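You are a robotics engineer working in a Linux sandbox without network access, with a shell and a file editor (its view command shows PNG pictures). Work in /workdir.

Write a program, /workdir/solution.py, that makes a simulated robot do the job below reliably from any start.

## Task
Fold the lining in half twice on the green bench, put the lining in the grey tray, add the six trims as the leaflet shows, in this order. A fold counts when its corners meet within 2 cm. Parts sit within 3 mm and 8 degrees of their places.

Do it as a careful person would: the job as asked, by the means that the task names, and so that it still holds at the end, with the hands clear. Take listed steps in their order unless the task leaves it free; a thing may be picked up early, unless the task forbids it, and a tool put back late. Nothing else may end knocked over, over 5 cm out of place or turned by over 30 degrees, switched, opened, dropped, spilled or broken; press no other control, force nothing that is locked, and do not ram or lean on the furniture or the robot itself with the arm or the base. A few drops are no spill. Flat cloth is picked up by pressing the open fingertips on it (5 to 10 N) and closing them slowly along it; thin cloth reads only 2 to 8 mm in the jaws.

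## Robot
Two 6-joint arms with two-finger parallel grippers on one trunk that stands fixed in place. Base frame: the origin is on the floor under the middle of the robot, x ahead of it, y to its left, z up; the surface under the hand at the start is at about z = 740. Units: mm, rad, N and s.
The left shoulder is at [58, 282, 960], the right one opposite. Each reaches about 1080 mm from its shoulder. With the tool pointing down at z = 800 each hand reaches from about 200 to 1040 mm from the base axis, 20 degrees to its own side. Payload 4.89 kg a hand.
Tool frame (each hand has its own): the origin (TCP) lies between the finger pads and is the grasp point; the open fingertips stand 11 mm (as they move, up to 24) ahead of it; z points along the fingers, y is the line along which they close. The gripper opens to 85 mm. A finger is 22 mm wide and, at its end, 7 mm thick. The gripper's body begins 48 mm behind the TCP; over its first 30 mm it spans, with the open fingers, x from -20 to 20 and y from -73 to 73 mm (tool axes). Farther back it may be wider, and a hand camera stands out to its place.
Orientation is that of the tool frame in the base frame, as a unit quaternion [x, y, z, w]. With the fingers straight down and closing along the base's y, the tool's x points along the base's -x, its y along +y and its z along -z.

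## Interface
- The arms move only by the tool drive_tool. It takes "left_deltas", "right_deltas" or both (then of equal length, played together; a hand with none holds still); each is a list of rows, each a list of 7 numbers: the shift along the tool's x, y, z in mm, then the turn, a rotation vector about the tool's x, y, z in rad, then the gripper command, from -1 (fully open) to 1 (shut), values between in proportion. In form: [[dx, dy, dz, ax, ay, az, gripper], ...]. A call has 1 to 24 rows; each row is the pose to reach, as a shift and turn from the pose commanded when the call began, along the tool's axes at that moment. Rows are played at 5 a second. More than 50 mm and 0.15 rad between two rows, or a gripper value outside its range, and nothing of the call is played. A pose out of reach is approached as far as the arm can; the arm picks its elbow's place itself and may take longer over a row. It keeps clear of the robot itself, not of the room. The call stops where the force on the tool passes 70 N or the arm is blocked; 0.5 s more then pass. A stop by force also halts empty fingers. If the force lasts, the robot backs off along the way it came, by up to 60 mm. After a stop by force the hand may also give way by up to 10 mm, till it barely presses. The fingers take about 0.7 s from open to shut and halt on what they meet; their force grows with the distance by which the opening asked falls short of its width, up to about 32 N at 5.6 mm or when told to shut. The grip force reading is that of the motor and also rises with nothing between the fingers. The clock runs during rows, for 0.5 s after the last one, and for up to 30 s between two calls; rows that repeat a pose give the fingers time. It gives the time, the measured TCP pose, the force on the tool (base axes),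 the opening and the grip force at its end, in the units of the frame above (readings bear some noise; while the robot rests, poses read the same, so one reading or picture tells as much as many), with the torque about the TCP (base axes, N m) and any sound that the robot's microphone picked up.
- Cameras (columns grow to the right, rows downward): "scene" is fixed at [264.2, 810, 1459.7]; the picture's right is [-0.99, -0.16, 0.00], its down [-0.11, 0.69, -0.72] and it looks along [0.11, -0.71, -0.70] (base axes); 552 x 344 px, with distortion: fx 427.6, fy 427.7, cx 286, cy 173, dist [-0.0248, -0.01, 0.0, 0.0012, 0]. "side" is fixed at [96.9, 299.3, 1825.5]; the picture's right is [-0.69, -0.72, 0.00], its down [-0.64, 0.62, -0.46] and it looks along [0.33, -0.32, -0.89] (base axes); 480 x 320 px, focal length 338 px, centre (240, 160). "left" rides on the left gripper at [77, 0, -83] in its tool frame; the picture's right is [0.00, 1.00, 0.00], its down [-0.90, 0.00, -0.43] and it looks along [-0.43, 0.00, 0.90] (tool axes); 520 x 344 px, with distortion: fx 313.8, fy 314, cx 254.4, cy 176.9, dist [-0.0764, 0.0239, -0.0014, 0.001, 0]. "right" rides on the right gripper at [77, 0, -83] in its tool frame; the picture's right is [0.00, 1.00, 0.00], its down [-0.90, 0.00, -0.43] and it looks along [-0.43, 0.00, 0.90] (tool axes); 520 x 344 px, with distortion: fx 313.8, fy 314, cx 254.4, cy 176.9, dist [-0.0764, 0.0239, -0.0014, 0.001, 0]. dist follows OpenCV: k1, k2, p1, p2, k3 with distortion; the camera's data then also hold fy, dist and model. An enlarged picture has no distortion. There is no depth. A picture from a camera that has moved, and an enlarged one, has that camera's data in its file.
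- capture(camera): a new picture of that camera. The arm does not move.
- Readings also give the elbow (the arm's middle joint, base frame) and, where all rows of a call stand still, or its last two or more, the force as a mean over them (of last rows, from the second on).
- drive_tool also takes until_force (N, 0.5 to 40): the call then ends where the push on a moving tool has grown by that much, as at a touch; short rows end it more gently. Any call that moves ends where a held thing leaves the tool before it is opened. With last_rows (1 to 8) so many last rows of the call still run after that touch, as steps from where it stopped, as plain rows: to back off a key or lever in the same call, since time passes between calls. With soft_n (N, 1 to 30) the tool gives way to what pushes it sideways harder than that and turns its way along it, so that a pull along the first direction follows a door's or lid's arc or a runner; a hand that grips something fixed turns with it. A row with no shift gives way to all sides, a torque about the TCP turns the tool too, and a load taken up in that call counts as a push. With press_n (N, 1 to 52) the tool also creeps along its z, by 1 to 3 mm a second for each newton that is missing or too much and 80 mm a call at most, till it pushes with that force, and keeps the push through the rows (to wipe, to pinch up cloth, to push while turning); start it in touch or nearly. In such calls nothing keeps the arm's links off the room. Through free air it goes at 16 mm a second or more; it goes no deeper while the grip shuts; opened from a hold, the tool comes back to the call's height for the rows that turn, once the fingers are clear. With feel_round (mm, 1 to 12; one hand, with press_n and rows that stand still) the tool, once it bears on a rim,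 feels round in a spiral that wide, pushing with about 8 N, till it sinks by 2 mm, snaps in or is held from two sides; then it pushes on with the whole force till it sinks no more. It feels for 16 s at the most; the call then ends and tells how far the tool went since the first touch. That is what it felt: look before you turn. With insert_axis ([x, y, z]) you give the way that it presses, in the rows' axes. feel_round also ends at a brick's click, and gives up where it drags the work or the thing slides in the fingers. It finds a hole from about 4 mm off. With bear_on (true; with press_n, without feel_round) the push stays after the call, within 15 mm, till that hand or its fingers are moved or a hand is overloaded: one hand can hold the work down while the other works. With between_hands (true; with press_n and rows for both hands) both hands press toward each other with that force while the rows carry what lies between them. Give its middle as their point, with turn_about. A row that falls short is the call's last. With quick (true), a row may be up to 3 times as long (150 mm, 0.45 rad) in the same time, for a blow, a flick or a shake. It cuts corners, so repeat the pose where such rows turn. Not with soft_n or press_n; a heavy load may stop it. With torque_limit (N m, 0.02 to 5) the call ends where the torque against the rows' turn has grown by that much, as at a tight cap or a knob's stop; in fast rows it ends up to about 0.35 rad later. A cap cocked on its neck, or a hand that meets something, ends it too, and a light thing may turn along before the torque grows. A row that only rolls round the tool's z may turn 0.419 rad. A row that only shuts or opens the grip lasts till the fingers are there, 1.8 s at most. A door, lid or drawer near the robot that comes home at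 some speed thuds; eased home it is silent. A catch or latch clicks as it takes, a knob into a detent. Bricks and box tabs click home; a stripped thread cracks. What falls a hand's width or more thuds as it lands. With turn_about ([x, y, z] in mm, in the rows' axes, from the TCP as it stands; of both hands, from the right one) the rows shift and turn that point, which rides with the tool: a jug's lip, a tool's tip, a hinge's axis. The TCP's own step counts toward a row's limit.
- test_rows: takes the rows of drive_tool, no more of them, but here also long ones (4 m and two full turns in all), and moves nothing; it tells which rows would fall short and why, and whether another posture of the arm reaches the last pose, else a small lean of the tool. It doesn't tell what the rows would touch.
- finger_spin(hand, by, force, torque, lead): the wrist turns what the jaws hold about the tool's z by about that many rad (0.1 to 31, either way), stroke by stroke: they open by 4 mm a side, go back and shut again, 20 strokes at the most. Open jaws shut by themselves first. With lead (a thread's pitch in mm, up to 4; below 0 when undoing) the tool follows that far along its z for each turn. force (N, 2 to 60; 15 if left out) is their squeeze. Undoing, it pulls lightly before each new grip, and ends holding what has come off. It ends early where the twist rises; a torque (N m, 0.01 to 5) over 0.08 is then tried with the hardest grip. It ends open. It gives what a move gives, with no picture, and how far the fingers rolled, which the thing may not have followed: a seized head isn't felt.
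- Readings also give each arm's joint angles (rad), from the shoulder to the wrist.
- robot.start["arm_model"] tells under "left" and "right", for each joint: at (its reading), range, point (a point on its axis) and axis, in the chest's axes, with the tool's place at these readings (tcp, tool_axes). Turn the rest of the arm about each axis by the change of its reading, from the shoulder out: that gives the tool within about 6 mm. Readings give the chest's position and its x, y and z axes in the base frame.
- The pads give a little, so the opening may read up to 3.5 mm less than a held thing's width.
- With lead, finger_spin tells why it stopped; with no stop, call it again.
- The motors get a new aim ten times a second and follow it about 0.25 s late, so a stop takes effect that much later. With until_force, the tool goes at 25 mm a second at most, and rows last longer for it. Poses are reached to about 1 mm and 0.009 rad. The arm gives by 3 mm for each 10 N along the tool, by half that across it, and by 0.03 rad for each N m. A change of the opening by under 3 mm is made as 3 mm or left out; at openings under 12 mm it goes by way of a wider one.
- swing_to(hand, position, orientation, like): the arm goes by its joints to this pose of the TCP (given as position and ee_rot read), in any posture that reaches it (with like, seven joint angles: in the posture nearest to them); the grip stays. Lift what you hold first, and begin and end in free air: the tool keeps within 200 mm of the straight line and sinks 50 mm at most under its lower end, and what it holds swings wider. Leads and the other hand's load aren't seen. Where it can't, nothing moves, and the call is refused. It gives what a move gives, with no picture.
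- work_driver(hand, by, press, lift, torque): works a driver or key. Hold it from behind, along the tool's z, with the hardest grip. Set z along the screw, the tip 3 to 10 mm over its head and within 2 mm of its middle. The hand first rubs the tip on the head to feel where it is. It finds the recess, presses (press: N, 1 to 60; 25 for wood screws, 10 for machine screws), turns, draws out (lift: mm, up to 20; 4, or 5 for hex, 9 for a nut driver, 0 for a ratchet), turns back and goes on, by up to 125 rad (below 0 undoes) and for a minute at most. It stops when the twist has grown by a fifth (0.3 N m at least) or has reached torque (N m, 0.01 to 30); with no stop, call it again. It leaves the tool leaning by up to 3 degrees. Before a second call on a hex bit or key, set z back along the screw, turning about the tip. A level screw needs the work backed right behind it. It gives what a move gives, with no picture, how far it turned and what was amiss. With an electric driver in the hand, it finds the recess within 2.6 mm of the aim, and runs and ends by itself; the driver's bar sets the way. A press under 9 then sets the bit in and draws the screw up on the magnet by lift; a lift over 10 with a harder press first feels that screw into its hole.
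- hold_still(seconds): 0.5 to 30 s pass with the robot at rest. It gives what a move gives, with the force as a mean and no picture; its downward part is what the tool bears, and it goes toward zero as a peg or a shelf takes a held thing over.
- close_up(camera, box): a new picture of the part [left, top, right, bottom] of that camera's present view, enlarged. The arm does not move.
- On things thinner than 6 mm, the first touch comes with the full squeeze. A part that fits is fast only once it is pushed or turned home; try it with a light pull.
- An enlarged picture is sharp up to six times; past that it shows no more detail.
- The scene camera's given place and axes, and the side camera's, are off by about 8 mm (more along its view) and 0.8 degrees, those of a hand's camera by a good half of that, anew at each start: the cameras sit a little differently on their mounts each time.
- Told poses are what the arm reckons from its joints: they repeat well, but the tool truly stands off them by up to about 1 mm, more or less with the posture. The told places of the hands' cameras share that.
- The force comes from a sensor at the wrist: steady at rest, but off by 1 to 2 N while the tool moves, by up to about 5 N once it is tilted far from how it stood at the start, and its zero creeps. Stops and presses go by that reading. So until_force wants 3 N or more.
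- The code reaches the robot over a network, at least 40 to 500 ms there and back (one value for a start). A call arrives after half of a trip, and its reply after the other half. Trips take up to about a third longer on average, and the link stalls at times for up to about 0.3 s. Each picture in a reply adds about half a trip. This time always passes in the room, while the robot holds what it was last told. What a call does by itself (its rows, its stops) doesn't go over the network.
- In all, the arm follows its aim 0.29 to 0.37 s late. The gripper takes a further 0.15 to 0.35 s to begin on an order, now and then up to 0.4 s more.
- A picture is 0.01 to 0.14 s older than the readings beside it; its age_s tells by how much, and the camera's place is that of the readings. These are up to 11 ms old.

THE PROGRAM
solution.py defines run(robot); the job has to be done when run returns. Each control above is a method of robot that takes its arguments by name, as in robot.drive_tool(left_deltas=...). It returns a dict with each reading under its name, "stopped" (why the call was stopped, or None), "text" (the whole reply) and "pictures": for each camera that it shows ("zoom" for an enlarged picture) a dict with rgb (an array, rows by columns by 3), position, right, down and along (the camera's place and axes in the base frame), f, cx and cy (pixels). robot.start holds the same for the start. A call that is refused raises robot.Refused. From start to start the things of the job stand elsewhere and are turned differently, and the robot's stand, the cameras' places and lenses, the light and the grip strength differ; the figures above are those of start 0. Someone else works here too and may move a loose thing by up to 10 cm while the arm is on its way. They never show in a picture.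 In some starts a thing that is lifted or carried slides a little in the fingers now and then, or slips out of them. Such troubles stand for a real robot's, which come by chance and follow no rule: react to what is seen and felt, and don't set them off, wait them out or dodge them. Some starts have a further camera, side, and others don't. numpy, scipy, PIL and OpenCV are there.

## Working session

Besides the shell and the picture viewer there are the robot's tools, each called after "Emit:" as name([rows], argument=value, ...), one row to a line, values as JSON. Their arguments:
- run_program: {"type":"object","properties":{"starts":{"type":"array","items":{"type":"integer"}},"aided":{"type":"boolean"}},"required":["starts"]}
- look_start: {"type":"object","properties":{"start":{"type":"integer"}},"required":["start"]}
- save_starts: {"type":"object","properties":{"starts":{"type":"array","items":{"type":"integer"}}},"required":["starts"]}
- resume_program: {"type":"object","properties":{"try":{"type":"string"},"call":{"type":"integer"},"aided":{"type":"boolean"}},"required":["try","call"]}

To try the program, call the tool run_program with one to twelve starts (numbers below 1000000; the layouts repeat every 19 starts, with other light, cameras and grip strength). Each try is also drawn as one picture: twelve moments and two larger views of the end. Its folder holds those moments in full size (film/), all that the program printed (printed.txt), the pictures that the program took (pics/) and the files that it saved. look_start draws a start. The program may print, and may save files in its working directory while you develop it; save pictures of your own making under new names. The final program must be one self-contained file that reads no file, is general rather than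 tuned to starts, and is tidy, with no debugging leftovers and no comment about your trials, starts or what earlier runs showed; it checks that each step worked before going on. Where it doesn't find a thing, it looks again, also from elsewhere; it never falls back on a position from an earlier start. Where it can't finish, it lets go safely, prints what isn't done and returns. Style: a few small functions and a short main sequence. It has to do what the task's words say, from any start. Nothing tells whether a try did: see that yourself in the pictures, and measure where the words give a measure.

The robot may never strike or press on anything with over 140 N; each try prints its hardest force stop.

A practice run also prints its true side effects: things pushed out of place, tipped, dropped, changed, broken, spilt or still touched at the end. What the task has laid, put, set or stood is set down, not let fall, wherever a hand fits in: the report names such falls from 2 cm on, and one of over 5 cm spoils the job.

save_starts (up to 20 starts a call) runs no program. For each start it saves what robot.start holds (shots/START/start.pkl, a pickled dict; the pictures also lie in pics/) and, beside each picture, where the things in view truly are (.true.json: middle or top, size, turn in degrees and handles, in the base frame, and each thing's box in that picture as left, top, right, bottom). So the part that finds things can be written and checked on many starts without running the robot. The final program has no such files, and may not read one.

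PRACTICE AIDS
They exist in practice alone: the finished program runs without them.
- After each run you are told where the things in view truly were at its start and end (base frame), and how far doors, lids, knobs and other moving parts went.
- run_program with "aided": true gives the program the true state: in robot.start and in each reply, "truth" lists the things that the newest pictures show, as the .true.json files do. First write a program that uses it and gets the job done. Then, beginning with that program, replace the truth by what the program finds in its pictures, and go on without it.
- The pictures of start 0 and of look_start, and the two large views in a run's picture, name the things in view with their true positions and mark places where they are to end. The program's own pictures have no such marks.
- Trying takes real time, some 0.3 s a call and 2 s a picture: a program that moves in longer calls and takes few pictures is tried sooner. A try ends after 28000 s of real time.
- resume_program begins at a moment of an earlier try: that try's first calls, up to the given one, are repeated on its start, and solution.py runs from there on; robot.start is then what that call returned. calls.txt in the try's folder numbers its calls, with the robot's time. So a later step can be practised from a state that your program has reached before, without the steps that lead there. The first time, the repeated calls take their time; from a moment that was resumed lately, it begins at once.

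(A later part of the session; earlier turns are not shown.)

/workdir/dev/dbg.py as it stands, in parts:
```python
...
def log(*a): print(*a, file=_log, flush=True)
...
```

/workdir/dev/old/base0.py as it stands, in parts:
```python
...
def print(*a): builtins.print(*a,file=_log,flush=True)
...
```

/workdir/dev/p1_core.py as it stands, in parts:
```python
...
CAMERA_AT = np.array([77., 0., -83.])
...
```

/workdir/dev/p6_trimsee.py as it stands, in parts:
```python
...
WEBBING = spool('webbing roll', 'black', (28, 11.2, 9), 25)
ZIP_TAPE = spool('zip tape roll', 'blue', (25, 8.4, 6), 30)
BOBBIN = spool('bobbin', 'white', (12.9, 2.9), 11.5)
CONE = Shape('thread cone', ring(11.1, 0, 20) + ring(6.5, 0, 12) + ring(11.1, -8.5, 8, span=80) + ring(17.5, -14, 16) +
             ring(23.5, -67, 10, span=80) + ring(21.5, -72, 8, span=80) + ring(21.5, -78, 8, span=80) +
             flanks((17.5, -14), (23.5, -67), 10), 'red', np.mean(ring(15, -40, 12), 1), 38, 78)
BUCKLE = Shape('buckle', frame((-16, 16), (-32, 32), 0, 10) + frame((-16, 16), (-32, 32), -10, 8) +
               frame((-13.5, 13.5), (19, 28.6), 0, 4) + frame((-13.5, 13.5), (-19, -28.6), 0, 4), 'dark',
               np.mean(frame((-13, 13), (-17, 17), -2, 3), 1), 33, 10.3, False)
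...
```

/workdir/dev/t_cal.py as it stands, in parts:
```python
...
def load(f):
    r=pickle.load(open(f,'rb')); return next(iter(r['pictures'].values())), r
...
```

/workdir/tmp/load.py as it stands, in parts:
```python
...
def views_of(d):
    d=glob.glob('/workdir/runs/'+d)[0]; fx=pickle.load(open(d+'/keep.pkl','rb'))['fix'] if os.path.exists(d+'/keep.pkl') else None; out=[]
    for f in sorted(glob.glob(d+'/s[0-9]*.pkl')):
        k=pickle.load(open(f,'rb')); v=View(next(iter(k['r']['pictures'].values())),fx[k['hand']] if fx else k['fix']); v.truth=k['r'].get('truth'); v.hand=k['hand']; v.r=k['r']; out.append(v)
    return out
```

```bash
cd /workdir; ls runs | grep 059; cut -c1-260 runs/059_start420/log.txt | head -120
```

```text
059_start418
059_start419
059_start420
059_start421
059_start422
059_start423
059_start424
059_start425
059_start426
059_start429
059_start431
059_start436
VARIANT 2
tray <tra 0.56 [420.4 170.1 756.4] t0 err[  0.4   0.1 -17.6] t0> [185. 186. 189.]
  [41 s13 t51] guess <web 0.55 [582.9 346.3 759. ] t15 err[ 0.9  0.3 -1. ] t17> <web 0.64 [582.3 346.  759.3] t17 err[ 0.3  0.  -0.7] t17>
  [41 s13 t51] grasp 0 4.76 30.69 15.86
  [43 s14 t57] again <web 0.07 [578.7 347.3 758.9] t15 err[-53.3   4.3   5.9] t0> [-3.9  1.6 -0.3]
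  [43 s14 t57] failed the webbing roll has been moved
  [59 s18 t77] guess <web 0.60 [681.1 342.  749.4] t0 err[ 1.1  0.  -2.6] t0> <web 0.65 [680.4 342.1 751.6] t0 err[ 0.4  0.1 -0.4] t0>
  [59 s18 t77] grasp 0 0.49 -0.98 70.93
  [61 s19 t82] again <web 0.60 [680.6 341.5 751.5] t1 err[ 0.6 -0.5 -0.5] t0> [ 0.1 -0.6 -0.1]
  [63 s19 t87] gripped 0.72 56.0
  [63 s19 t87] seat -0.11 -8.62
  [66 s20 t92] inhand <web 0.62 [550.4 255.  821.1] t1 err[ 1.4 -0.  -0.9] t1> [-0.3 -0.3  0.7] [0.1 0.6 0.1] [ 0.7 -0.7]
  [66 s20 t92] tray 0.44 [ 0.1  0.  -0.1]
    !call 68 drive_tool [('until_force', 7)] stopped=stopped in row 1 (left hand): the force on the tool changed by as much as w []
  [68 s20 t96] down2 [-0.1 -0.3 -0.5] [-0.2 -0.2  2.4] [0.2 0.  0.6] True
  [77 s22 t107] seated <web 0.57 [550.1 255.3 769.8] t0 err[ 1.1  0.3 -0.2] t0> [-0.4  0.4  0.9] -0.84
RESULT webbing roll 107.0
  [90 s26 t123] guess <thr 0.48 [529.7 421.8 786.7] t0 err[ 0.7  0.8 -1.3] t0> <thr 0.42 [529.9 421.5 787.1] t1 err[ 0.9  0.5 -0.9] t0>
  [90 s26 t123] grasp 0 0.3 19.64 72.61
  [92 s27 t128] again <thr 0.45 [528.9 420.7 788.8] t0 err[-0.1 -0.3  0.8] t0> [-0.7 -0.6  1.7]
  [94 s27 t135] gripped 1.06 39.1
  [94 s27 t135] seat -10.11 -10.31
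  [97 s28 t140] inhand <thr 0.39 [552.  170.5 864.3] t1 err[-0.  -0.5 -1.7] t0> [  0.3  -0.2 -15.2] [  0.8  -0.6 -15.5] [-1.4 -0.1]
  [97 s28 t140] tray 0.45 [0.3 0.1 0. ]
    !call 99 drive_tool [('until_force', 7)] stopped=stopped in row 2 (left hand): the force on the tool changed by as much as w []
  [99 s28 t145] down2 [ 0.  -0.3  0.2] [ 0.5 -0.3  2.8] [-0.4  0.2  0.5] True
  [108 s30 t156] seated <thr 0.45 [554.4 169.9 796.4] t0 err[ 0.4 -0.1 -0.6] t0> [0.9 0.2 1. ] -1.99
RESULT thread cone 155.6
  [120 s34 t168] guess <zip 0.67 [418.7 372.4 762.1] t1 err[ 0.7  0.4 -1.9] t0> <zip 0.69 [418.6 372.3 763.5] t0 err[ 0.6  0.3 -0.5] t0>
  [120 s34 t168] grasp 0 2.47 49.52 15.73
  [122 s35 t174] again <zip 0.67 [419.5 372.6 761.8] t1 err[ 1.5  0.6 -2.2] t0> [ 0.5  0.3 -1.6]
  [124 s35 t178] gripped 0.57 49.6
  [124 s35 t178] seat -0.11 -10.04
  [127 s36 t184] inhand <zip 0.60 [551.7  82.4 822.7] t1 err[ 0.7 -0.6 -1.3] t1> [-0.4 -0.4  2.9] [-0.3 -0.1  1.9] [0.2 0.1]
  [127 s36 t184] tray 0.42 [ 0.3 -0.5  0.2]
    !call 129 drive_tool [('until_force', 7)] stopped=stopped in row 1 (left hand): the force on the tool changed by as much as w []
  [129 s36 t187] down2 [-0.4 -0.4 -0.4] [ 0.1  0.9 39.4] [-0.2  1.3  1.3] True
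    !call 130 drive_tool [('press_n', 10), ('feel_round', 4)] stopped=stopped in row 4 (left hand): it sank and bears again, or is held from two  ['the left tool went since the first touch: [-0.8, 0.0, -38.1]']
  [130 s36 t191] failed a hand met something
  [152 s42 t218] guess <zip 0.53 [551.3  83.9 772.4] t3 err[ 1.3 -0.1 -0.6] t0> <zip 0.53 [550.5  84.  772. ] t0 err[ 0.5 -0.  -1. ] t0>
  [152 s42 t218] grasp 0 120.0 -24.27 -9.95
  [154 s43 t224] again <zip 0.50 [550.5  83.4 771.5] t0 err[ 0.5 -0.6 -1.5] t0> [ 0.  -0.6 -0.6]
  [156 s43 t229] gripped 1.37 48.4
  [156 s43 t229] seat -0.11 -9.84
  [159 s44 t232] inhand <zip 0.58 [552.   82.7 823.5] t1 err[ 1.  -0.3 -1.5] t0> [-1.1 -0.6  2.4] [-0.1 -1.   1.8] [-0.6 -0.2]
  [159 s44 t232] tray 0.41 [ 0.3 -0.9  0.1]
    !call 161 drive_tool [('until_force', 7)] stopped=stopped in row 1 (left hand): the force on the tool changed by as much as w []
  [161 s44 t235] down2 [ 0.3 -0.6 -0.6] [-0.1  0.8 40. ] [-0.9  1.1  1.2] True
    !call 162 drive_tool [('press_n', 10), ('feel_round', 4)] stopped=stopped in row 4 (left hand): it sank and bears again, or is held from two  ['the left tool went since the first touch: [-0.3, -0.3, -38.4]']
  [162 s44 t240] failed a hand met something
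  [184 s50 t267] guess <zip 0.53 [552.3  82.8 769.9] t1 err[ 2.3 -0.2 -3.1] t0> <zip 0.53 [551.   83.1 772.5] t0 err[ 1.   0.1 -0.5] t0>
  [184 s50 t267] grasp 0 121.04 1.36 -9.91
  [186 s51 t274] again <zip 0.50 [551.1  82.3 771.8] t1 err[ 1.1 -0.7 -1.2] t0> [-0.  -1.1 -0.7]
  [188 s51 t279] gripped 0.47 48.4
  [188 s51 t279] seat -0.11 -9.72
  [191 s52 t282] inhand <zip 0.58 [551.3  83.  823.2] t0 err[ 1.3 -0.  -1.8] t0> [ 0.  -0.1  3.5] [ 0.  -0.4  2.2] [-0.  -0.3]
  [191 s52 t282] tray 0.4 [ 0.3 -1.1 -0.2]
    !call 193 drive_tool [('until_force', 7)] stopped=stopped in row 1 (left hand): the force on the tool changed by as much as w []
  [193 s52 t285] down2 [ 0.2 -0.6 -0.5] [-0.2  0.5 38.8] [-0.9  2.  -1. ] True
    !call 194 drive_tool [('press_n', 10), ('feel_round', 4)] stopped=None ['the left tool went since the first touch: [-0.2, -0.1, 0.0]']
  [194 s52 t305] felt [-0.2  0.2  1.5] the left tool went since the first touch: [-0.2, -0.1, 0.0]
  [203 s54 t317] seated <zip 0.53 [551.   82.3 772.1] t0 err[ 1.   0.3 -0.9] t0> [-0.3 -0.6  0.7] -0.53
RESULT zip tape roll 316.8
  [216 s58 t332] guess <bob 0.62 [312.8 428.7 753.7] t1 err[ 0.8  0.7 -1.3] t0> <bob 0.62 [312.8 428.5 754.1] t1 err[ 0.8  0.5 -0.9] t0>
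  [216 s58 t332] grasp 40 40.57 30.36 19.23
  [218 s59 t337] again <bob 0.54 [312.6 428.1 752.2] t3 err[ 0.6  0.1 -2.8] t0> [ 0.  -0.3 -1.8]
    !call 219 drive_tool [('until_force', 5)] stopped=stopped in row 1 (left hand): the force on the tool changed by as much as w []
  [221 s59 t343] gripped 2.14 25.5
  [221 s59 t343] aside 0.82 [404.2 542.8 770. ] [-0.2 -0.1 -1. ] 30.0
    !call 223 drive_tool [('until_force', 4)] stopped=stopped in row 1 (left hand): the force on the tool changed by as much as w []
  [240 s63 t368] guess <bob 0.65 [399.8 540.4 744.1] t4 err[ 0.8  1.4 -1.9] t0> <bob 0.67 [399.8 539.7 745. ] t1 err[ 0.8  0.7 -1. ] t0>
  [240 s63 t368] grasp 0 0.62 44.97 46.67
  [242 s64 t372] again <bob 0.66 [400.3 539.7 743.6] t1 err[ 1.3  0.7 -2.4] t0> [ 0.4 -0.1 -1.4]
  [244 s64 t377] gripped 0.87 24.4
  [244 s64 t377] seat -0.11 -10.74
  [247 s65 t382] inhand <bob 0.63 [495.2 209.5 794.7] t3 err[ 3.2 -0.5 -4.3] t1> [-0.8 -0.3 17. ] [ 0.2  0.7 13.8] [ 3.  -0.5]
  [247 s65 t382] tray 0.38 [ 0.9 -2.2  0.2]
    !call 249 drive_tool [('until_force', 7)] stopped=stopped in row 1 (left hand): the force on the tool changed by as much as w []
  [249 s65 t385] down2 [-0.3 -0.1 -0.1] [ 1.3  0.2 17.7] [-0.5  0.3  0.8] True
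    !call 250 drive_tool [('press_n', 10), ('feel_round', 4)] stopped=None ['the left tool went since the first touch: [0.0, 0.1, 0.0]']
  [250 s65 t405] felt [-0.3  0.2 -1.1] the left tool went since the first touch: [0.0, 0.1, 0.0]
  [259 s67 t416] seated <bob 0.49 [493.3 208.5 762.6] t1 err[ 0.3  0.5 -1.4] t0> [-1.3 -1.5  0.5] -1.16
RESULT bobbin 416.0
  [272 s71 t432] guess <bob 0.58 [407.5 433.8 753.9] t4 err[ 0.5  0.8 -1.1] t0> <bob 0.64 [407.6 433.6 754. ] t1 err[ 0.6  0.6 -1. ] t0>
  [272 s71 t432] grasp 0 0.44 28.11 60.86
  [274 s72 t436] again <bob 0.60 [407.8 433.4 753.1] t0 err[ 0.8  0.4 -1.9] t0> [ 0.3 -0.3 -0.9]
  [276 s72 t441] gripped 1.11 25.5
  [276 s72 t441] seat -0.11 -10.8
  [279 s73 t445] inhand <bob 0.67 [497.  264.8 796.7] t3 err[ 3.  -0.2 -3.3] t1> [-1.4 -0.2 15.9] [-0.3  0.2 13.4] [2.2 0.3]
  [279 s73 t445] tray 0.42 [-0.7 -2.1 -0.2]
    !call 281 drive_tool [('until_force', 7)] stopped=stopped in row 1 (left hand): the force on the tool changed by as much as w []
  [281 s73 t448] down2 [-0.   0.  -0.7] [ 0.7  0.2 18.5] [0.2 0.6 0.4] True
    !call 282 drive_tool [('press_n', 10), ('feel_round', 4)] stopped=None ['the left tool went since the first touch: [0.3, 0.1, -0.1]']
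  [282 s73 t467] felt [0.3 0.4 0. ] the left tool went since the first touch: [0.3, 0.1, -0.1]
  [291 s75 t478] seated <bob 0.51 [492.2 263.7 762.8] t1 err[ 0.2 -0.3 -1.2] t0> [-2.4 -1.3  0.7] -2.83
RESULT bobbin 477.9
  [304 s79 t493] guess <buc 0.51 [295.8 349.7 757. ] t11 err[ 0.8 -0.3 -2. ] t8> <buc 0.49 [295.5 350.2 756.8] t11 err[ 0.5  0.2 -2.2] t8>
  [304 s79 t493] grasp 40 44.55 19.34 16.14
  [306 s80 t497] again <buc 0.53 [296.1 350.5 754. ] t10 err[ 1.1  0.5 -5. ] t8> [-0.1  0.5 -2.8]
  [308 s80 t503] gripped 1.73 32.8
  [308 s80 t503] aside 2.79 [405.  542.4 765.9] [-0.2 -0.1 -1. ] 30.0
    !call 310 drive_tool [('until_force', 4)] stopped=stopped in row 1 (left hand): the force on the tool changed by as much as w []
  [327 s84 t528] guess <buc 0.43 [399.5 541.  741.4] t6 err[ 0.5  2.  -4.6] t0> <buc 0.48 [400.1 540.3 744.6] t1 err[ 1.1  1.3 -1.4] t0>
  [327 s84 t528] grasp 0 0.91 30.07 152.27
  [329 s85 t533] again <buc 0.49 [401.2 540.5 742.1] t3 err[ 2.2  1.5 -3.9] t0> [ 0.9  0.4 -2.5]
  [331 s85 t538] gripped 0.42 32.5
  [331 s85 t538] seat -90.11 -3.0
  [334 s86 t544] inhand <buc 0.46 [495.4 127.8 788.5] t5 err[-0.6  0.8  0.5] t0> [ 1.5 -0.9 12.3] [-0.2 -0.2 14.5] [-4.4 -1.2]
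  [334 s86 t544] tray 0.26 [ 1.2 -1.3  1.1]
    !call 336 drive_tool [('until_force', 7)] stopped=stopped in row 1 (left hand): the force on the tool changed by as much as w []
  [336 s86 t547] down2 [-0.9 -0.1 -1. ] [ 1.  -0.3 13.7] [ 0.4  0.9 -0.1] True
    !call 337 drive_tool [('press_n', 10), ('feel_round', 4)] stopped=None ['the left tool went since the first touch: [1.3, -0.7, -0.2]']
  [337 s86 t564] felt [ 2.4 -1.3 13. ] the left tool went since the first touch: [1.3, -0.7, -0.2]
  [340 s87 t567] inhand <buc 0.48 [497.5 122.6 785.1] t1 err[-0.5  1.6  1.1] t3> [ 1.4 -0.7 12. ] [ 1.5 -0.9 12.3] [-5.8 -1.6]
  [340 s87 t567] tray 0.25 [0.4 2.8 0.2]
    !call 342 drive_tool [('until_force', 7)] stopped=stopped in row 1 (left hand): the force on the tool changed by as much as w []
  [342 s87 t570] down2 [-0.2 -0.1 -0.9] [ 0.3  0.2 14.1] [0.5 0.3 0.2] True
    !call 343 drive_tool [('press_n', 10), ('feel_round', 4)] stopped=None ['the left tool went since the first touch: [-1.0, 0.8, -0.4]']
  [343 s87 t587] felt [-0.6  0.6 13. ] the left tool went since the first touch: [-1.0, 0.8, -0.4]
  [346 s88 t589] inhand <buc 0.47 [496.8 128.3 785.3] t2 err[-0.2  1.3  0.3] t4> [ 1.2 -1.1 12.2] [ 1.4 -0.7 12. ] [-6.6 -2.5]
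```

```bash
cd /workdir; cat tmp/t.py; cat tmp/load.py; cat tmp/all.py
```

```text
exec(open('/workdir/tmp/load.py').read())
import time
SH={'small webbing roll':WEBBING,'small thread cone':CONE,'zip tape roll':ZIP_TAPE,'wound bobbin':BOBBIN,'strap buckle':BUCKLE}
rows=0
for s in map(int,sys.argv[1].split(',')):
    v=views_of(f'058_start{s}'); c=np.array([t for t in v[-18].truth if t['name']=='grey tray' and 'centre' in t][0]['centre'][:2]+[757])
    t0=time.time(); tray=tray_in([v[0]]); t1=Sighting(v[-17:-14],TRAY,tray.place,tray.axes,(2,2,1,.2,.2,.5))
    grey=np.median(sample(v[-18].rgb,v[-18].pixels(t1.point([[[x,y,0] for x in (105,150) for y in range(-60,70,10)]])))[0],0)
    print(s,'tray',tray.place-c,round(tray.score,2),t1.place-c,round(t1.score,2),f'{time.time()-t0:.1f}s')
    T=[t for w in v[-14:] for t in w.truth if t['name'] in SH]
    spots=grid((220,720),(c[1]+35,700),4); pairs=list(zip(v[-12::2],v[-11::2])); aims=np.array([meeting([a.place,b.place],[a.axes[:,2],b.axes[:,2]])[0] for a,b in pairs])
    for n,sh in SH.items():
        t0=time.time(); f=trims_in(v[-14:-12],sh,grey,spots,sh is CONE); o=''
        for i,k in enumerate(f[:2+(sh is BOBBIN)]):
            t=min((t for t in T if t['name']==n),key=lambda t:np.linalg.norm(t['centre']-k.middle)); d=np.linalg.norm(k.middle-t['centre'])
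            if d<25 and i<1+(sh is BOBBIN):
                q=Sighting(pairs[np.argmin(np.linalg.norm(aims-k.middle,axis=1))],sh,k.place,k.axes,(3,3,4,7,7,4),.3)
                o+=f" [{k.score:.2f} d{d:.0f} > {q.score:.2f} d{np.linalg.norm(q.middle-t['centre']):.1f} t{q.tilt:.0f}/{t['tilt']}]"
            else: o+=f" [{k.score:.2f} {'same' if d<25 else 'NO'}]"
        print('   ',sh.name[:3],o,f'{time.time()-t0:.1f}s', end='' if n in ('small webbing roll','small thread cone','wound bobbin') else '\n')
import glob,pickle,re,os,sys,json
for _f in sorted(glob.glob('/workdir/dev/p[0-9]_*.py')): exec(compile(open(_f).read(),_f,'exec'))
np.set_printoptions(precision=1, suppress=True, linewidth=200)
def views_of(d):
    d=glob.glob('/workdir/runs/'+d)[0]; fx=pickle.load(open(d+'/keep.pkl','rb'))['fix'] if os.path.exists(d+'/keep.pkl') else None; out=[]
    for f in sorted(glob.glob(d+'/s[0-9]*.pkl')):
        k=pickle.load(open(f,'rb')); v=View(next(iter(k['r']['pictures'].values())),fx[k['hand']] if fx else k['fix']); v.truth=k['r'].get('truth'); v.hand=k['hand']; v.r=k['r']; out.append(v)
    return out
import cv2,glob,numpy as np,sys
# all.py 'glob' ncols [idx,...] : the pictures of one run
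d=sorted(glob.glob('/workdir/runs/'+sys.argv[1]))[-1]; n=int(sys.argv[2]); f=sorted(glob.glob(d+'/s[0-9]*.png'))
if len(sys.argv)>3: f=[f[int(i)] for i in sys.argv[3].split(',') if int(i)<len(f)]
W=min(1400//n,520);H=W*344//520; ims=[]
for x in f:
    im=cv2.resize(cv2.imread(x),(W,H),interpolation=cv2.INTER_AREA); cv2.putText(im,x.split('/')[-1][:-4],(3,12),0,.4,(0,255,255)); ims.append(im)
while len(ims)%n: ims.append(np.zeros((H,W,3),np.uint8))
cv2.imwrite('/workdir/tmp/a.png',np.vstack([np.hstack(ims[i:i+n]) for i in range(0,len(ims),n)]))
```

```bash
cd /workdir; python3 tmp/all.py 059_start420 3 83,84,85,86,87,72; grep -h -A3 "seat -\|seat [0-9]" runs/059_*/log.txt | grep -E "inhand|  tray|\] tray" | cut -c1-200 | head -0; for s in 418 419 421 422 425; do echo == $s; grep -E "bob|buc|felt|down2|RESULT" runs/059_start$s/log.txt | tail -22 | cut -c1-220; done
```

```text
== 418
  [175 s47 t267] down2 [ 0.4 -0.9 -0.1] [-0.5  1.  39.5] [-0.4  0.8  1.3] True
  [207 s55 t322] down2 [ 0.1  0.5 -0.4] [-0.2  0.8 38.4] [-0.8  2.2 -0.5] True
  [239 s63 t376] down2 [ 0.4 -0.6 -0.2] [-0.5  0.8 39.3] [ 0.1  1.7 -1.3] True
  [271 s71 t429] down2 [ 0.1 -0.1  0.2] [-0.1  0.4  1.1] [-0.3  0.8  1.2] True
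RESULT zip tape roll 440.4
  [293 s77 t456] guess <bob 0.69 [405.  421.1 753. ] t3 err[-1.   0.1 -2. ] t0> <bob 0.63 [405.1 421.5 754.3] t3 err[-0.9  0.5 -0.7] t0>
  [295 s78 t459] again <bob 0.70 [405.5 421.3 752.6] t0 err[-0.5  0.3 -2.4] t0> [ 0.1 -0.2 -1.6]
  [300 s79 t469] inhand <bob 0.68 [495.8 211.4 795.2] t6 err[ 1.8  0.4 -3.8] t3> [-1.   0.8 16.8] [-0.1  0.3 13.6] [ 5.1 -1.2]
  [302 s79 t472] down2 [-0.  -0.6 -0.3] [0.4 0.1 0.2] [2.  2.1 1.9] False
  [311 s81 t484] seated <bob 0.52 [494.6 206.2 762.6] t1 err[-0.4  0.2 -1.4] t0> [ 1.3 -3.9  0.3] -1.8
  [324 s85 t499] guess <bob 0.64 [357.4 361.1 753.7] t4 err[ 0.4  0.1 -1.3] t0> <bob 0.66 [357.1 361.6 754.1] t1 err[ 0.1  0.6 -0.9] t0>
  [326 s86 t503] again <bob 0.71 [357.  361.4 753.2] t1 err[-0.   0.4 -1.8] t0> [-0.2 -0.2 -1. ]
  [331 s87 t512] inhand <bob 0.68 [494.4 210.3 798.2] t1 err[ 1.4  0.3 -2.8] t0> [-0.6  0.8 16. ] [ 0.4  0.2 13.4] [1.1 0.2]
  [333 s87 t516] down2 [ 0.1 -0.   0.1] [ 0.7  0.1 11. ] [ 0.3 -0.5  0.7] True
  [334 s87 t533] felt [ 0.4 -0.1 10.2] the left tool went since the first touch: [-0.1, -0.1, -0.6]
  [337 s88 t536] inhand <bob 0.68 [495.2 205.9 797.6] t1 err[ 1.2 -0.1 -4.4] t0> [-0.9  0.4 14.9] [-0.6  0.8 16. ] [2.8 0.5]
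  [339 s88 t539] down2 [-0.6  0.  -0.5] [ 0.8 -0.6 11.5] [0.6 0.  2.5] True
  [340 s88 t557] felt [ 1.  -0.1 11. ] the left tool went since the first touch: [0.2, 0.3, -0.5]
  [343 s89 t559] inhand <bob 0.67 [494.7 207.2 797.6] t1 err[ 1.7  0.2 -3.4] t1> [-0.7  0.7 14.5] [-0.9  0.4 14.9] [3.8 1. ]
  [345 s89 t562] down2 [ 0.2  0.7 -0. ] [-0.   0.1 18.9] [0.  0.5 1. ] True
RESULT CRASH back (most recent call last):
    placed.append(add_trim(rig, shape, seat, rise, tray, placed)); log('RESULT', shape.name, rig.state['clock'])
== 419
  [196 s53 t341] felt [ 0.9 -0.2  0.9] the left tool went since the first touch: [0.4, -0.1, -0.1]
RESULT zip tape roll 353.9
  [218 s59 t371] guess <bob 0.64 [456.2 365.6 754. ] t3 err[-0.8 -0.4 -1. ] t0> <bob 0.64 [457.1 366.  754.5] t1 err[ 0.1 -0.  -0.5] t0>
  [220 s60 t376] again <bob 0.62 [457.6 365.7 753. ] t1 err[ 0.6 -0.3 -2. ] t0> [ 0.4 -0.1 -1.5]
  [225 s61 t386] inhand <bob 0.62 [544.7 159.5 797.4] t2 err[ 1.7 -0.5 -3.6] t1> [-1.3 -0.1 16. ] [ 0.4 -0.1 12.8] [ 1.7 -0.2]
  [227 s61 t390] down2 [ 0.2  0.1 -0.5] [ 1.  -0.1 18. ] [ 0.8  0.5 -0.6] True
  [228 s61 t409] felt [-0.4  0.5 -1.1] the left tool went since the first touch: [-0.1, 0.4, -0.3]
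  [237 s63 t422] seated <bob 0.53 [542.5 159.1 763.2] t0 err[-0.5  0.1 -0.8] t0> [-0.8 -0.7  0. ] -0.25
RESULT bobbin 422.0
  [250 s67 t439] guess <bob 0.63 [398.8 367.6 754.2] t20 err[-2.2  0.6 -0.8] t0> <bob 0.67 [400.9 366.8 754.6] t1 err[-0.1 -0.2 -0.4] t0>
  [252 s68 t444] again <bob 0.64 [401.2 366.6 753.2] t1 err[ 0.2 -0.4 -1.8] t0> [ 0.1 -0.2 -1.4]
  [257 s69 t453] inhand <bob 0.66 [546.5 213.9 798.3] t7 err[ 2.5 -0.1 -3.7] t2> [-2.1 -0.1 16.9] [ 0.1  0.1 13.4] [5.6 3.4]
  [259 s69 t457] down2 [-0.  -0.5  0.1] [ 0.3  0.5 19.1] [0.4 0.6 0.6] True
  [276 s73 t486] guess <bob 0.25 [617.8 236.5 769.8] t14 err[77.8 22.5  5.8] t0> <bob 0.16 [616.9 241.5 781.7] t26 err[76.9 27.5 17.7] t0>
  [276 s73 t486] guess <bob 0.24 [239.5 262.  768.1] t4 err[-300.5   48.     4.1] t0> <bob 0.24 [239.5 262.  768.1] t4 err[-300.5   48.     4.1] t0>
  [276 s73 t486] guess <bob 0.20 [243.3 248.3 743.2] t18 err[-296.7   34.3  -20.8] t0> <bob 0.20 [243.3 248.3 743.2] t18 err[-296.7   34.3  -20.8] t0>
  [289 s77 t503] guess <bob 0.56 [539.3 213.6 764. ] t2 err[-0.7 -0.4 -0. ] t0> <bob 0.53 [540.2 213.8 763.3] t3 err[ 0.2 -0.2 -0.7] t0>
  [291 s78 t510] again <bob 0.54 [540.2 213.7 762.3] t3 err[ 0.2 -0.3 -1.7] t0> [ 0.2 -0.4 -1. ]
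  [296 s79 t519] inhand <bob 0.66 [544.4 214.2 798.4] t1 err[ 1.4 -0.8 -3.6] t2> [-1.1 -0.1 15.8] [ 0.7 -0.  13.3] [ 0.1 -0.6]
  [298 s79 t522] down2 [-0.7  0.6 -0. ] [ 0.5  0.4 19.8] [0.3 0.4 1.1] True
RESULT CRASH back (most recent call last):
    placed.append(add_trim(rig, shape, seat, rise, tray, placed)); log('RESULT', shape.name, rig.state['clock'])
== 421
  [50 s15 t83] down2 [0. 0. 0.] [0.2 0.2 1.9] [0.1 0.4 1.5] True
RESULT webbing roll 95.5
  [81 s23 t140] down2 [ 0.1 -0.2 -0.3] [ 0.6 -0.   2. ] [-1.1  0.2  4.8] False
RESULT thread cone 152.4
  [111 s31 t190] down2 [ 0.5  0.2 -0.1] [-0.2  1.  38.5] [0.  1.5 1.3] True
RESULT FAILED an arm could not get where it had to
== 422
  [262 s68 t417] guess <bob 0.23 [276.5 420.2 762.9] t4 err[-217.5  211.2   -1.1] t0> <bob 0.23 [276.5 420.2 762.9] t4 err[-217.5  211.2   -1.1] t0>
  [262 s68 t417] guess <bob 0.17 [275.6 283.6 748.8] t14 err[-218.4   74.6  -15.2] t0> <bob 0.17 [275.6 283.6 748.8] t14 err[-218.4   74.6  -15.2] t0>
  [274 s72 t433] guess <bob 0.64 [493.5 208.3 774.9] t6 err[-0.5 -0.7 -0.1] t0> <bob 0.62 [493.9 208.7 774.1] t3 err[-0.1 -0.3 -0.9] t0>
  [276 s73 t440] again <bob 0.58 [495.6 208.7 771.7] t5 err[ 1.6 -0.3 -3.3] t0> [ 1.  -0.2 -2.4]
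  [281 s74 t448] inhand <bob 0.63 [496.6 209.7 798.2] t5 err[ 2.6 -0.3 -3.8] t3> [-2.4 -0.3 15.6] [-0.2 -0.3 12.9] [4.7 0.7]
  [283 s74 t451] down2 [ 0.6 -0.   0.1] [-0.6 -0.1 18.5] [-0.1 -0.2  1.2] True
  [294 s76 t469] guess <bob 0.25 [571.6 284.6 768.3] t16 err[78.6 75.6  4.3] t0> <bob 0.25 [571.6 284.6 768.3] t16 err[78.6 75.6  4.3] t0>
  [294 s76 t469] guess <bob 0.24 [267.8 290.6 774.4] t26 err[-225.2   81.6   -0.6] t0> <bob 0.24 [267.8 290.6 774.4] t26 err[-225.2   81.6   -0.6] t0>
  [294 s76 t469] guess <bob 0.22 [275.5 420.  757. ] t6 err[-217.5  211.    -7. ] t0> <bob 0.22 [275.5 420.  757. ] t6 err[-217.5  211.    -7. ] t0>
  [306 s80 t486] guess <bob 0.66 [493.7 208.3 776.4] t10 err[ 0.7 -0.7  1.4] t0> <bob 0.61 [492.8 209.  774.4] t3 err[-0.2  0.  -0.6] t0>
  [308 s81 t494] again <bob 0.59 [495.1 208.2 770.9] t4 err[ 2.1 -0.8 -4.1] t0> [ 1.7 -0.5 -3.5]
  [313 s82 t503] inhand <bob 0.64 [495.9 208.9 798.5] t3 err[ 1.9 -0.1 -3.5] t2> [-1.4 -0.  14.6] [ 0.5  0.3 12.8] [ 3.4 -0.5]
  [315 s82 t506] down2 [ 0.1 -0.2 -0.9] [ 0.4  0.2 18.9] [ 0.8 -0.8  0.7] True
  [326 s84 t523] guess <bob 0.23 [276.3 419.6 757. ] t5 err[-216.7  210.6   -7. ] t0> <bob 0.23 [276.3 419.6 757. ] t5 err[-216.7  210.6   -7. ] t0>
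  [326 s84 t523] guess <bob 0.23 [455.  286.6 765.9] t15 err[-38.   77.6   1.9] t0> <bob 0.23 [455.  286.6 765.9] t15 err[-38.   77.6   1.9] t0>
  [326 s84 t523] guess <bob 0.22 [578.2 281.1 755.1] t12 err[85.2 72.1 -8.9] t0> <bob 0.22 [578.2 281.1 755.1] t12 err[85.2 72.1 -8.9] t0>
  [338 s88 t538] guess <bob 0.65 [493.  209.  776.1] t12 err[-0.   0.   1.1] t0> <bob 0.61 [492.6 209.  774.5] t3 err[-0.4 -0.  -0.5] t0>
  [340 s89 t545] again <bob 0.57 [495.  208.4 770.4] t5 err[ 2.  -0.6 -4.6] t0> [ 2.  -0.5 -4.1]
  [345 s90 t553] inhand <bob 0.64 [496.  210.1 798. ] t2 err[ 2.   0.1 -4. ] t1> [-2.5 -0.1 15.8] [ 0.2 -0.4 13.1] [2.  0.5]
  [347 s90 t556] down2 [-0.3  0.   0.7] [ 1.  -0.5 18.5] [-0.2 -0.2  0.9] True
RESULT CRASH back (most recent call last):
    placed.append(add_trim(rig, shape, seat, rise, tray, placed)); log('RESULT', shape.name, rig.state['clock'])
== 425
  [50 s15 t69] down2 [ 0.5 -0.1 -0.4] [-0.1 -0.2  2.1] [0.4 0.7 1. ] True
RESULT webbing roll 80.0
  [81 s23 t115] down2 [-0.3 -0.  -0.1] [-0.5  0.1  1.9] [0.  0.5 1.7] True
RESULT thread cone 126.7
  [111 s31 t158] down2 [-0.2 -0.2 -1.2] [-0.1  1.2 39.6] [-1.2  3.3  2. ] True
  [143 s39 t206] down2 [-0.3  0.1 -1.1] [ 0.2  0.6 40.3] [-0.2  1.7  1.1] True
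  [175 s47 t254] down2 [-0.1 -0.2 -0.6] [ 0.1  1.5 38.7] [-1.3  2.7 -0.5] True
  [207 s55 t303] down2 [ 0.5 -0.4 -1.1] [-0.8  0.6 39.8] [-0.2  4.   1.6] True
  [239 s63 t353] down2 [-0.1 -0.2 -1.2] [-0.3  0.6 40. ] [-0.3  2.5  0.7] True
  [271 s71 t402] down2 [-0.5 -0.4 -0.9] [ 0.3  0.6 40.3] [-0.3  3.   2.3] True
  [303 s79 t452] down2 [ 0.6 -0.5 -0.6] [-0.6  0.9 40. ] [-0.5  2.9  2.4] True
  [335 s87 t501] down2 [-0.1 -0.5  0.1] [ 0.3 -0.3  1.3] [-0.3  2.7  3.2] False
  [372 s97 t554] down2 [ 0.2 -0.1 -0.6] [-0.2  1.2 38.8] [ 0.9  3.  -0.5] True
  [373 s97 t574] felt [0.4 0.2 1.1] the left tool went since the first touch: [0.2, -0.1, 0.0]
RESULT CRASH back (most recent call last):
    placed.append(add_trim(rig, shape, seat, rise, tray, placed)); log('RESULT', shape.name, rig.state['clock'])
```

View /workdir/tmp/a.png

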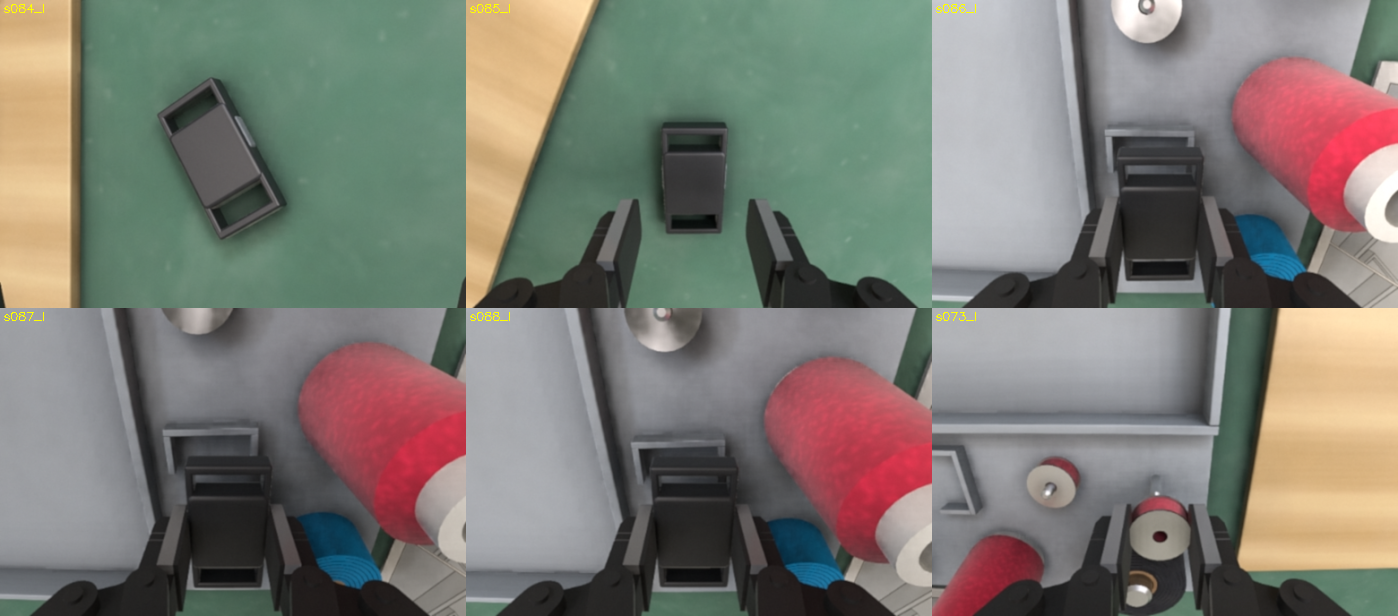

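```bash
cd /workdir; cat > tmp/t2.py <<'E'
exec(open('/workdir/tmp/load.py').read())
TN = {'web': ('small webbing roll',WEBBING), 'thr': ('small thread cone',CONE), 'zip': ('zip tape roll',ZIP_TAPE), 'bob': ('wound bobbin',BOBBIN), 'buc': ('strap buckle',BUCKLE)}
for d in sorted(glob.glob('/workdir/runs/059_*')):
    v=views_of(d.split('/')[-1]); seen={}
    for l in open(d+'/log.txt'):
        m=re.search(r' s(\d+) t\d+\] inhand <(\w+) .*> (\[.*?\]) (\[.*?\])',l)
        if m:
            seen[m[2]]=seen.get(m[2],0)+1
            if seen[m[2]]>2: continue
            w=v[int(m[1])-1]; name,sh=TN[m[2]]; hold=np.array(m[4][1:-1].split(),float); fit=np.array(m[3][1:-1].split(),float)
            P=np.array(w.r['left_position']) if 'left_position' in w.r else None
            told=np.array([w.picture['right'],w.picture['down'],w.picture['along']]).T
            M=np.array([[0,1,0],[-0.9026,0,-0.4305],[-0.4305,0,0.9026]]).T
            A=told@M.T; P=w.picture['position']-A@CAMERA_AT
            t=[t for t in w.truth if t['name']==name and 'centre' in t]
            if not t: continue
            t=min(t,key=lambda t:np.linalg.norm(t['centre']-P)); top=np.array(t['centre'])+Z*sh.height/2
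            print(d[-3:],m[2],'true-hold',A.T@(top-P)-hold,'fit-hold',fit-hold,'tilt',t['tilt'])
print(t); print([t for t in w.truth if t['name']=='grey tray'])
E
python3 tmp/t2.py | sort -k2,2 -s | cut -c1-700
```

```text
[{'name': 'grey tray', 'top': [410.0, 120.0, 746.0], 'size': [236.0, 196.0], 'yaw': -90.0}, {'name': 'grey tray', 'centre': [470.0, 119.0, 774.0], 'size': [250.0, 330.0, 68.0], 'yaw': -90.0, 'tilt': 0, 'foot_top_z': [740.0, 808.0]}]
{'name': 'wound bobbin', 'centre': [544.0, 161.0, 801.0], 'size': [26.0, 24.0, 12.0], 'yaw': -104.0, 'tilt': 1, 'foot_top_z': [795.0, 807.0]}
418 bob true-hold [ 0.1 -0.1 -1.5] fit-hold [-0.9  0.5  3.2] tilt 3
418 bob true-hold [ 0.1 -0.6 -1. ] fit-hold [-1.   0.6  2.6] tilt 0
419 bob true-hold [ 0.  -0.2 -1. ] fit-hold [-1.7  0.   3.2] tilt 1
419 bob true-hold [-0.2 -0.5 -0.4] fit-hold [-2.2 -0.2  3.5] tilt 2
420 bob true-hold [ 1.9 -0.3 -1.7] fit-hold [-1.  -1.   3.2] tilt 1
420 bob true-hold [ 1.8 -0.4 -1.5] fit-hold [-1.1 -0.4  2.5] tilt 1
422 bob true-hold [-0.6 -0.6 -0.9] fit-hold [-2.  -0.6  2.6] tilt 0
422 bob true-hold [-0.9  0.3 -1.3] fit-hold [-2.5 -0.4  2.8] tilt 1
423 bob true-hold [-1.6  0.9 -1.7] fit-hold [-2.9 -0.4  4. ] tilt 1
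423 bob true-hold [-1.5  0.5 -1.2] fit-hold [-1.6 -0.6  3.2] tilt 1
424 bob true-hold [-0.7  0.6 -1. ] fit-hold [-2.1 -0.5  2.8] tilt 1
426 bob true-hold [ 1.1  0.  -1.2] fit-hold [-1.6  0.   1.6] tilt 0
426 bob true-hold [ 1.6  0.4 -1.8] fit-hold [-0.9  0.6  0.9] tilt 1
429 bob true-hold [ 1.   0.3 -0.5] fit-hold [-1.1 -0.7  1.2] tilt 1
429 bob true-hold [ 0.6  1.1 -1.5] fit-hold [-1.1  0.3  0.6] tilt 1
431 bob true-hold [ 0.8  0.3 -0.2] fit-hold [-1.1  0.6  2.7] tilt 0
431 bob true-hold [ 0.7 -0.2 -0.8] fit-hold [-1.   0.3  2.4] tilt 2
436 bob true-hold [-1.1  0.2 -1. ] fit-hold [-3.   0.4  2.2] tilt 1
436 bob true-hold [ 0.2  0.6 -1.3] fit-hold [-2.   0.6  3.3] tilt 1
420 buc true-hold [ 1.4 -0.2 -2.4] fit-hold [ 1.7 -0.7 -2.2] tilt 0
420 buc true-hold [-1.4  0.3  0.3] fit-hold [-0.1  0.2 -0.3] tilt 3
418 thr true-hold [-0.6  0.6 -0.1] fit-hold [-0.2  0.6  1.6] tilt 0
419 thr true-hold [ 0.2 -0.3 -0.7] fit-hold [-0.5  0.3  1.1] tilt 0
420 thr true-hold [ 0.8  0.8 -2.1] fit-hold [-0.5  0.4  0.3] tilt 0
421 thr true-hold [-0.5 -0.4 -1.2] fit-hold [-0.6  0.4  0.5] tilt 1
422 thr true-hold [ 0.5 -0.3 -0.3] fit-hold [-0.6 -0.1  0.5] tilt 1
423 thr true-hold [-0.7  0.2 -1.4] fit-hold [-0.4 -0.6  1.4] tilt 1
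424 thr true-hold [ 0.1 -0.2 -0.7] fit-hold [-1.  -0.8  0.9] tilt 1
425 thr true-hold [ 0.8  0.3 -1.2] fit-hold [ 0.   0.4 -0.3] tilt 1
426 thr true-hold [ 1.  -0.1 -0.9] fit-hold [-1.7  1.7  1.1] tilt 2
429 thr true-hold [ 1.3  0.5 -0.3] fit-hold [ 0.1  2.2 -0.5] tilt 4
431 thr true-hold [ 1.4  1.2 -1. ] fit-hold [1.3 0.9 0. ] tilt 0
436 thr true-hold [ 0.8 -0.6 -2.2] fit-hold [-0.8  0.6  1.1] tilt 0
418 web true-hold [ 0.5 -0.2 -1.8] fit-hold [0.  0.1 0.6] tilt 0
419 web true-hold [-0.4  0.6 -1.6] fit-hold [-0.5  1.   0.9] tilt 1
420 web true-hold [ 1.2 -0.8 -0.8] fit-hold [-0.4 -0.9  0.6] tilt 1
421 web true-hold [-0.1  0.6 -1.1] fit-hold [-0.5  0.6  1. ] tilt 1
422 web true-hold [-0.6  0.2 -0.8] fit-hold [-0.1  0.2  0.6] tilt 0
423 web true-hold [-1.1  0.7 -1.5] fit-hold [-0.5 -0.5  2. ] tilt 0
424 web true-hold [ 0.   0.2 -0.6] fit-hold [-0.3 -0.4  0.9] tilt 0
425 web true-hold [ 1.   0.4 -1. ] fit-hold [-0.3  1.1 -0.2] tilt 0
426 web true-hold [ 0.7  0.2 -0.7] fit-hold [ 0.2  0.2 -0.8] tilt 1
429 web true-hold [ 1.   0.4 -0.9] fit-hold [ 0.5  0.  -1. ] tilt 1
431 web true-hold [ 0.6  0.2 -0.9] fit-hold [0.2 0.6 0.8] tilt 1
436 web true-hold [ 0.1  0.  -1.8] fit-hold [ 0.3  0.6 -0.1] tilt 1
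418 zip true-hold [-0.1  0.6 -0.9] fit-hold [-0.3  0.8  0.7] tilt 1
418 zip true-hold [-0.6  0.9 -1.2] fit-hold [-0.4  0.7  1.2] tilt 1
419 zip true-hold [-0.3  0.3 -1.2] fit-hold [-1.2  0.1  1.7] tilt 0
419 zip true-hold [ 0.5  0.3 -1. ] fit-hold [-1.3  0.4  1.5] tilt 0
420 zip true-hold [ 0.8  0.5 -0.9] fit-hold [-0.1 -0.3  1. ] tilt 1
420 zip true-hold [ 0.4  1.1 -1.3] fit-hold [-1.   0.4  0.6] tilt 0
421 zip true-hold [-0.7  0.1 -0.7] fit-hold [-1.5  0.7  1.7] tilt 1
422 zip true-hold [ 0.3  0.1 -0.9] fit-hold [-0.8  0.   1.7] tilt 1
422 zip true-hold [-0.1 -0.1 -0.7] fit-hold [-0.1 -0.2  0.9] tilt 0
423 zip true-hold [-0.5  0.5 -1.2] fit-hold [-0.1 -0.7  1.7] tilt 0
423 zip true-hold [-0.2  0.1 -1.3] fit-hold [ 0.4 -0.6  2. ] tilt 0
424 zip true-hold [ 0.6  0.3 -0.7] fit-hold [-0.2 -1.4  1.4] tilt 1
424 zip true-hold [ 0.3  0.9 -1.2] fit-hold [-0.6 -0.5  1.5] tilt 1
425 zip true-hold [ 0.6  0.7 -1.8] fit-hold [-0.5  1.3  0.1] tilt 0
425 zip true-hold [ 0.6 -0.3 -1.7] fit-hold [-0.4  0.1 -1. ] tilt 0
426 zip true-hold [ 0.8  0.2 -1.3] fit-hold [ 0.   0.2 -0.5] tilt 1
429 zip true-hold [ 0.1  0.4 -0.7] fit-hold [ 0.6 -0.4 -1.2] tilt 0
431 zip true-hold [ 0.   0.5 -1.8] fit-hold [-0.3  0.6  1.1] tilt 0
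436 zip true-hold [-0.7 -0.1 -1. ] fit-hold [-1.4  0.6  0.7] tilt 0
```

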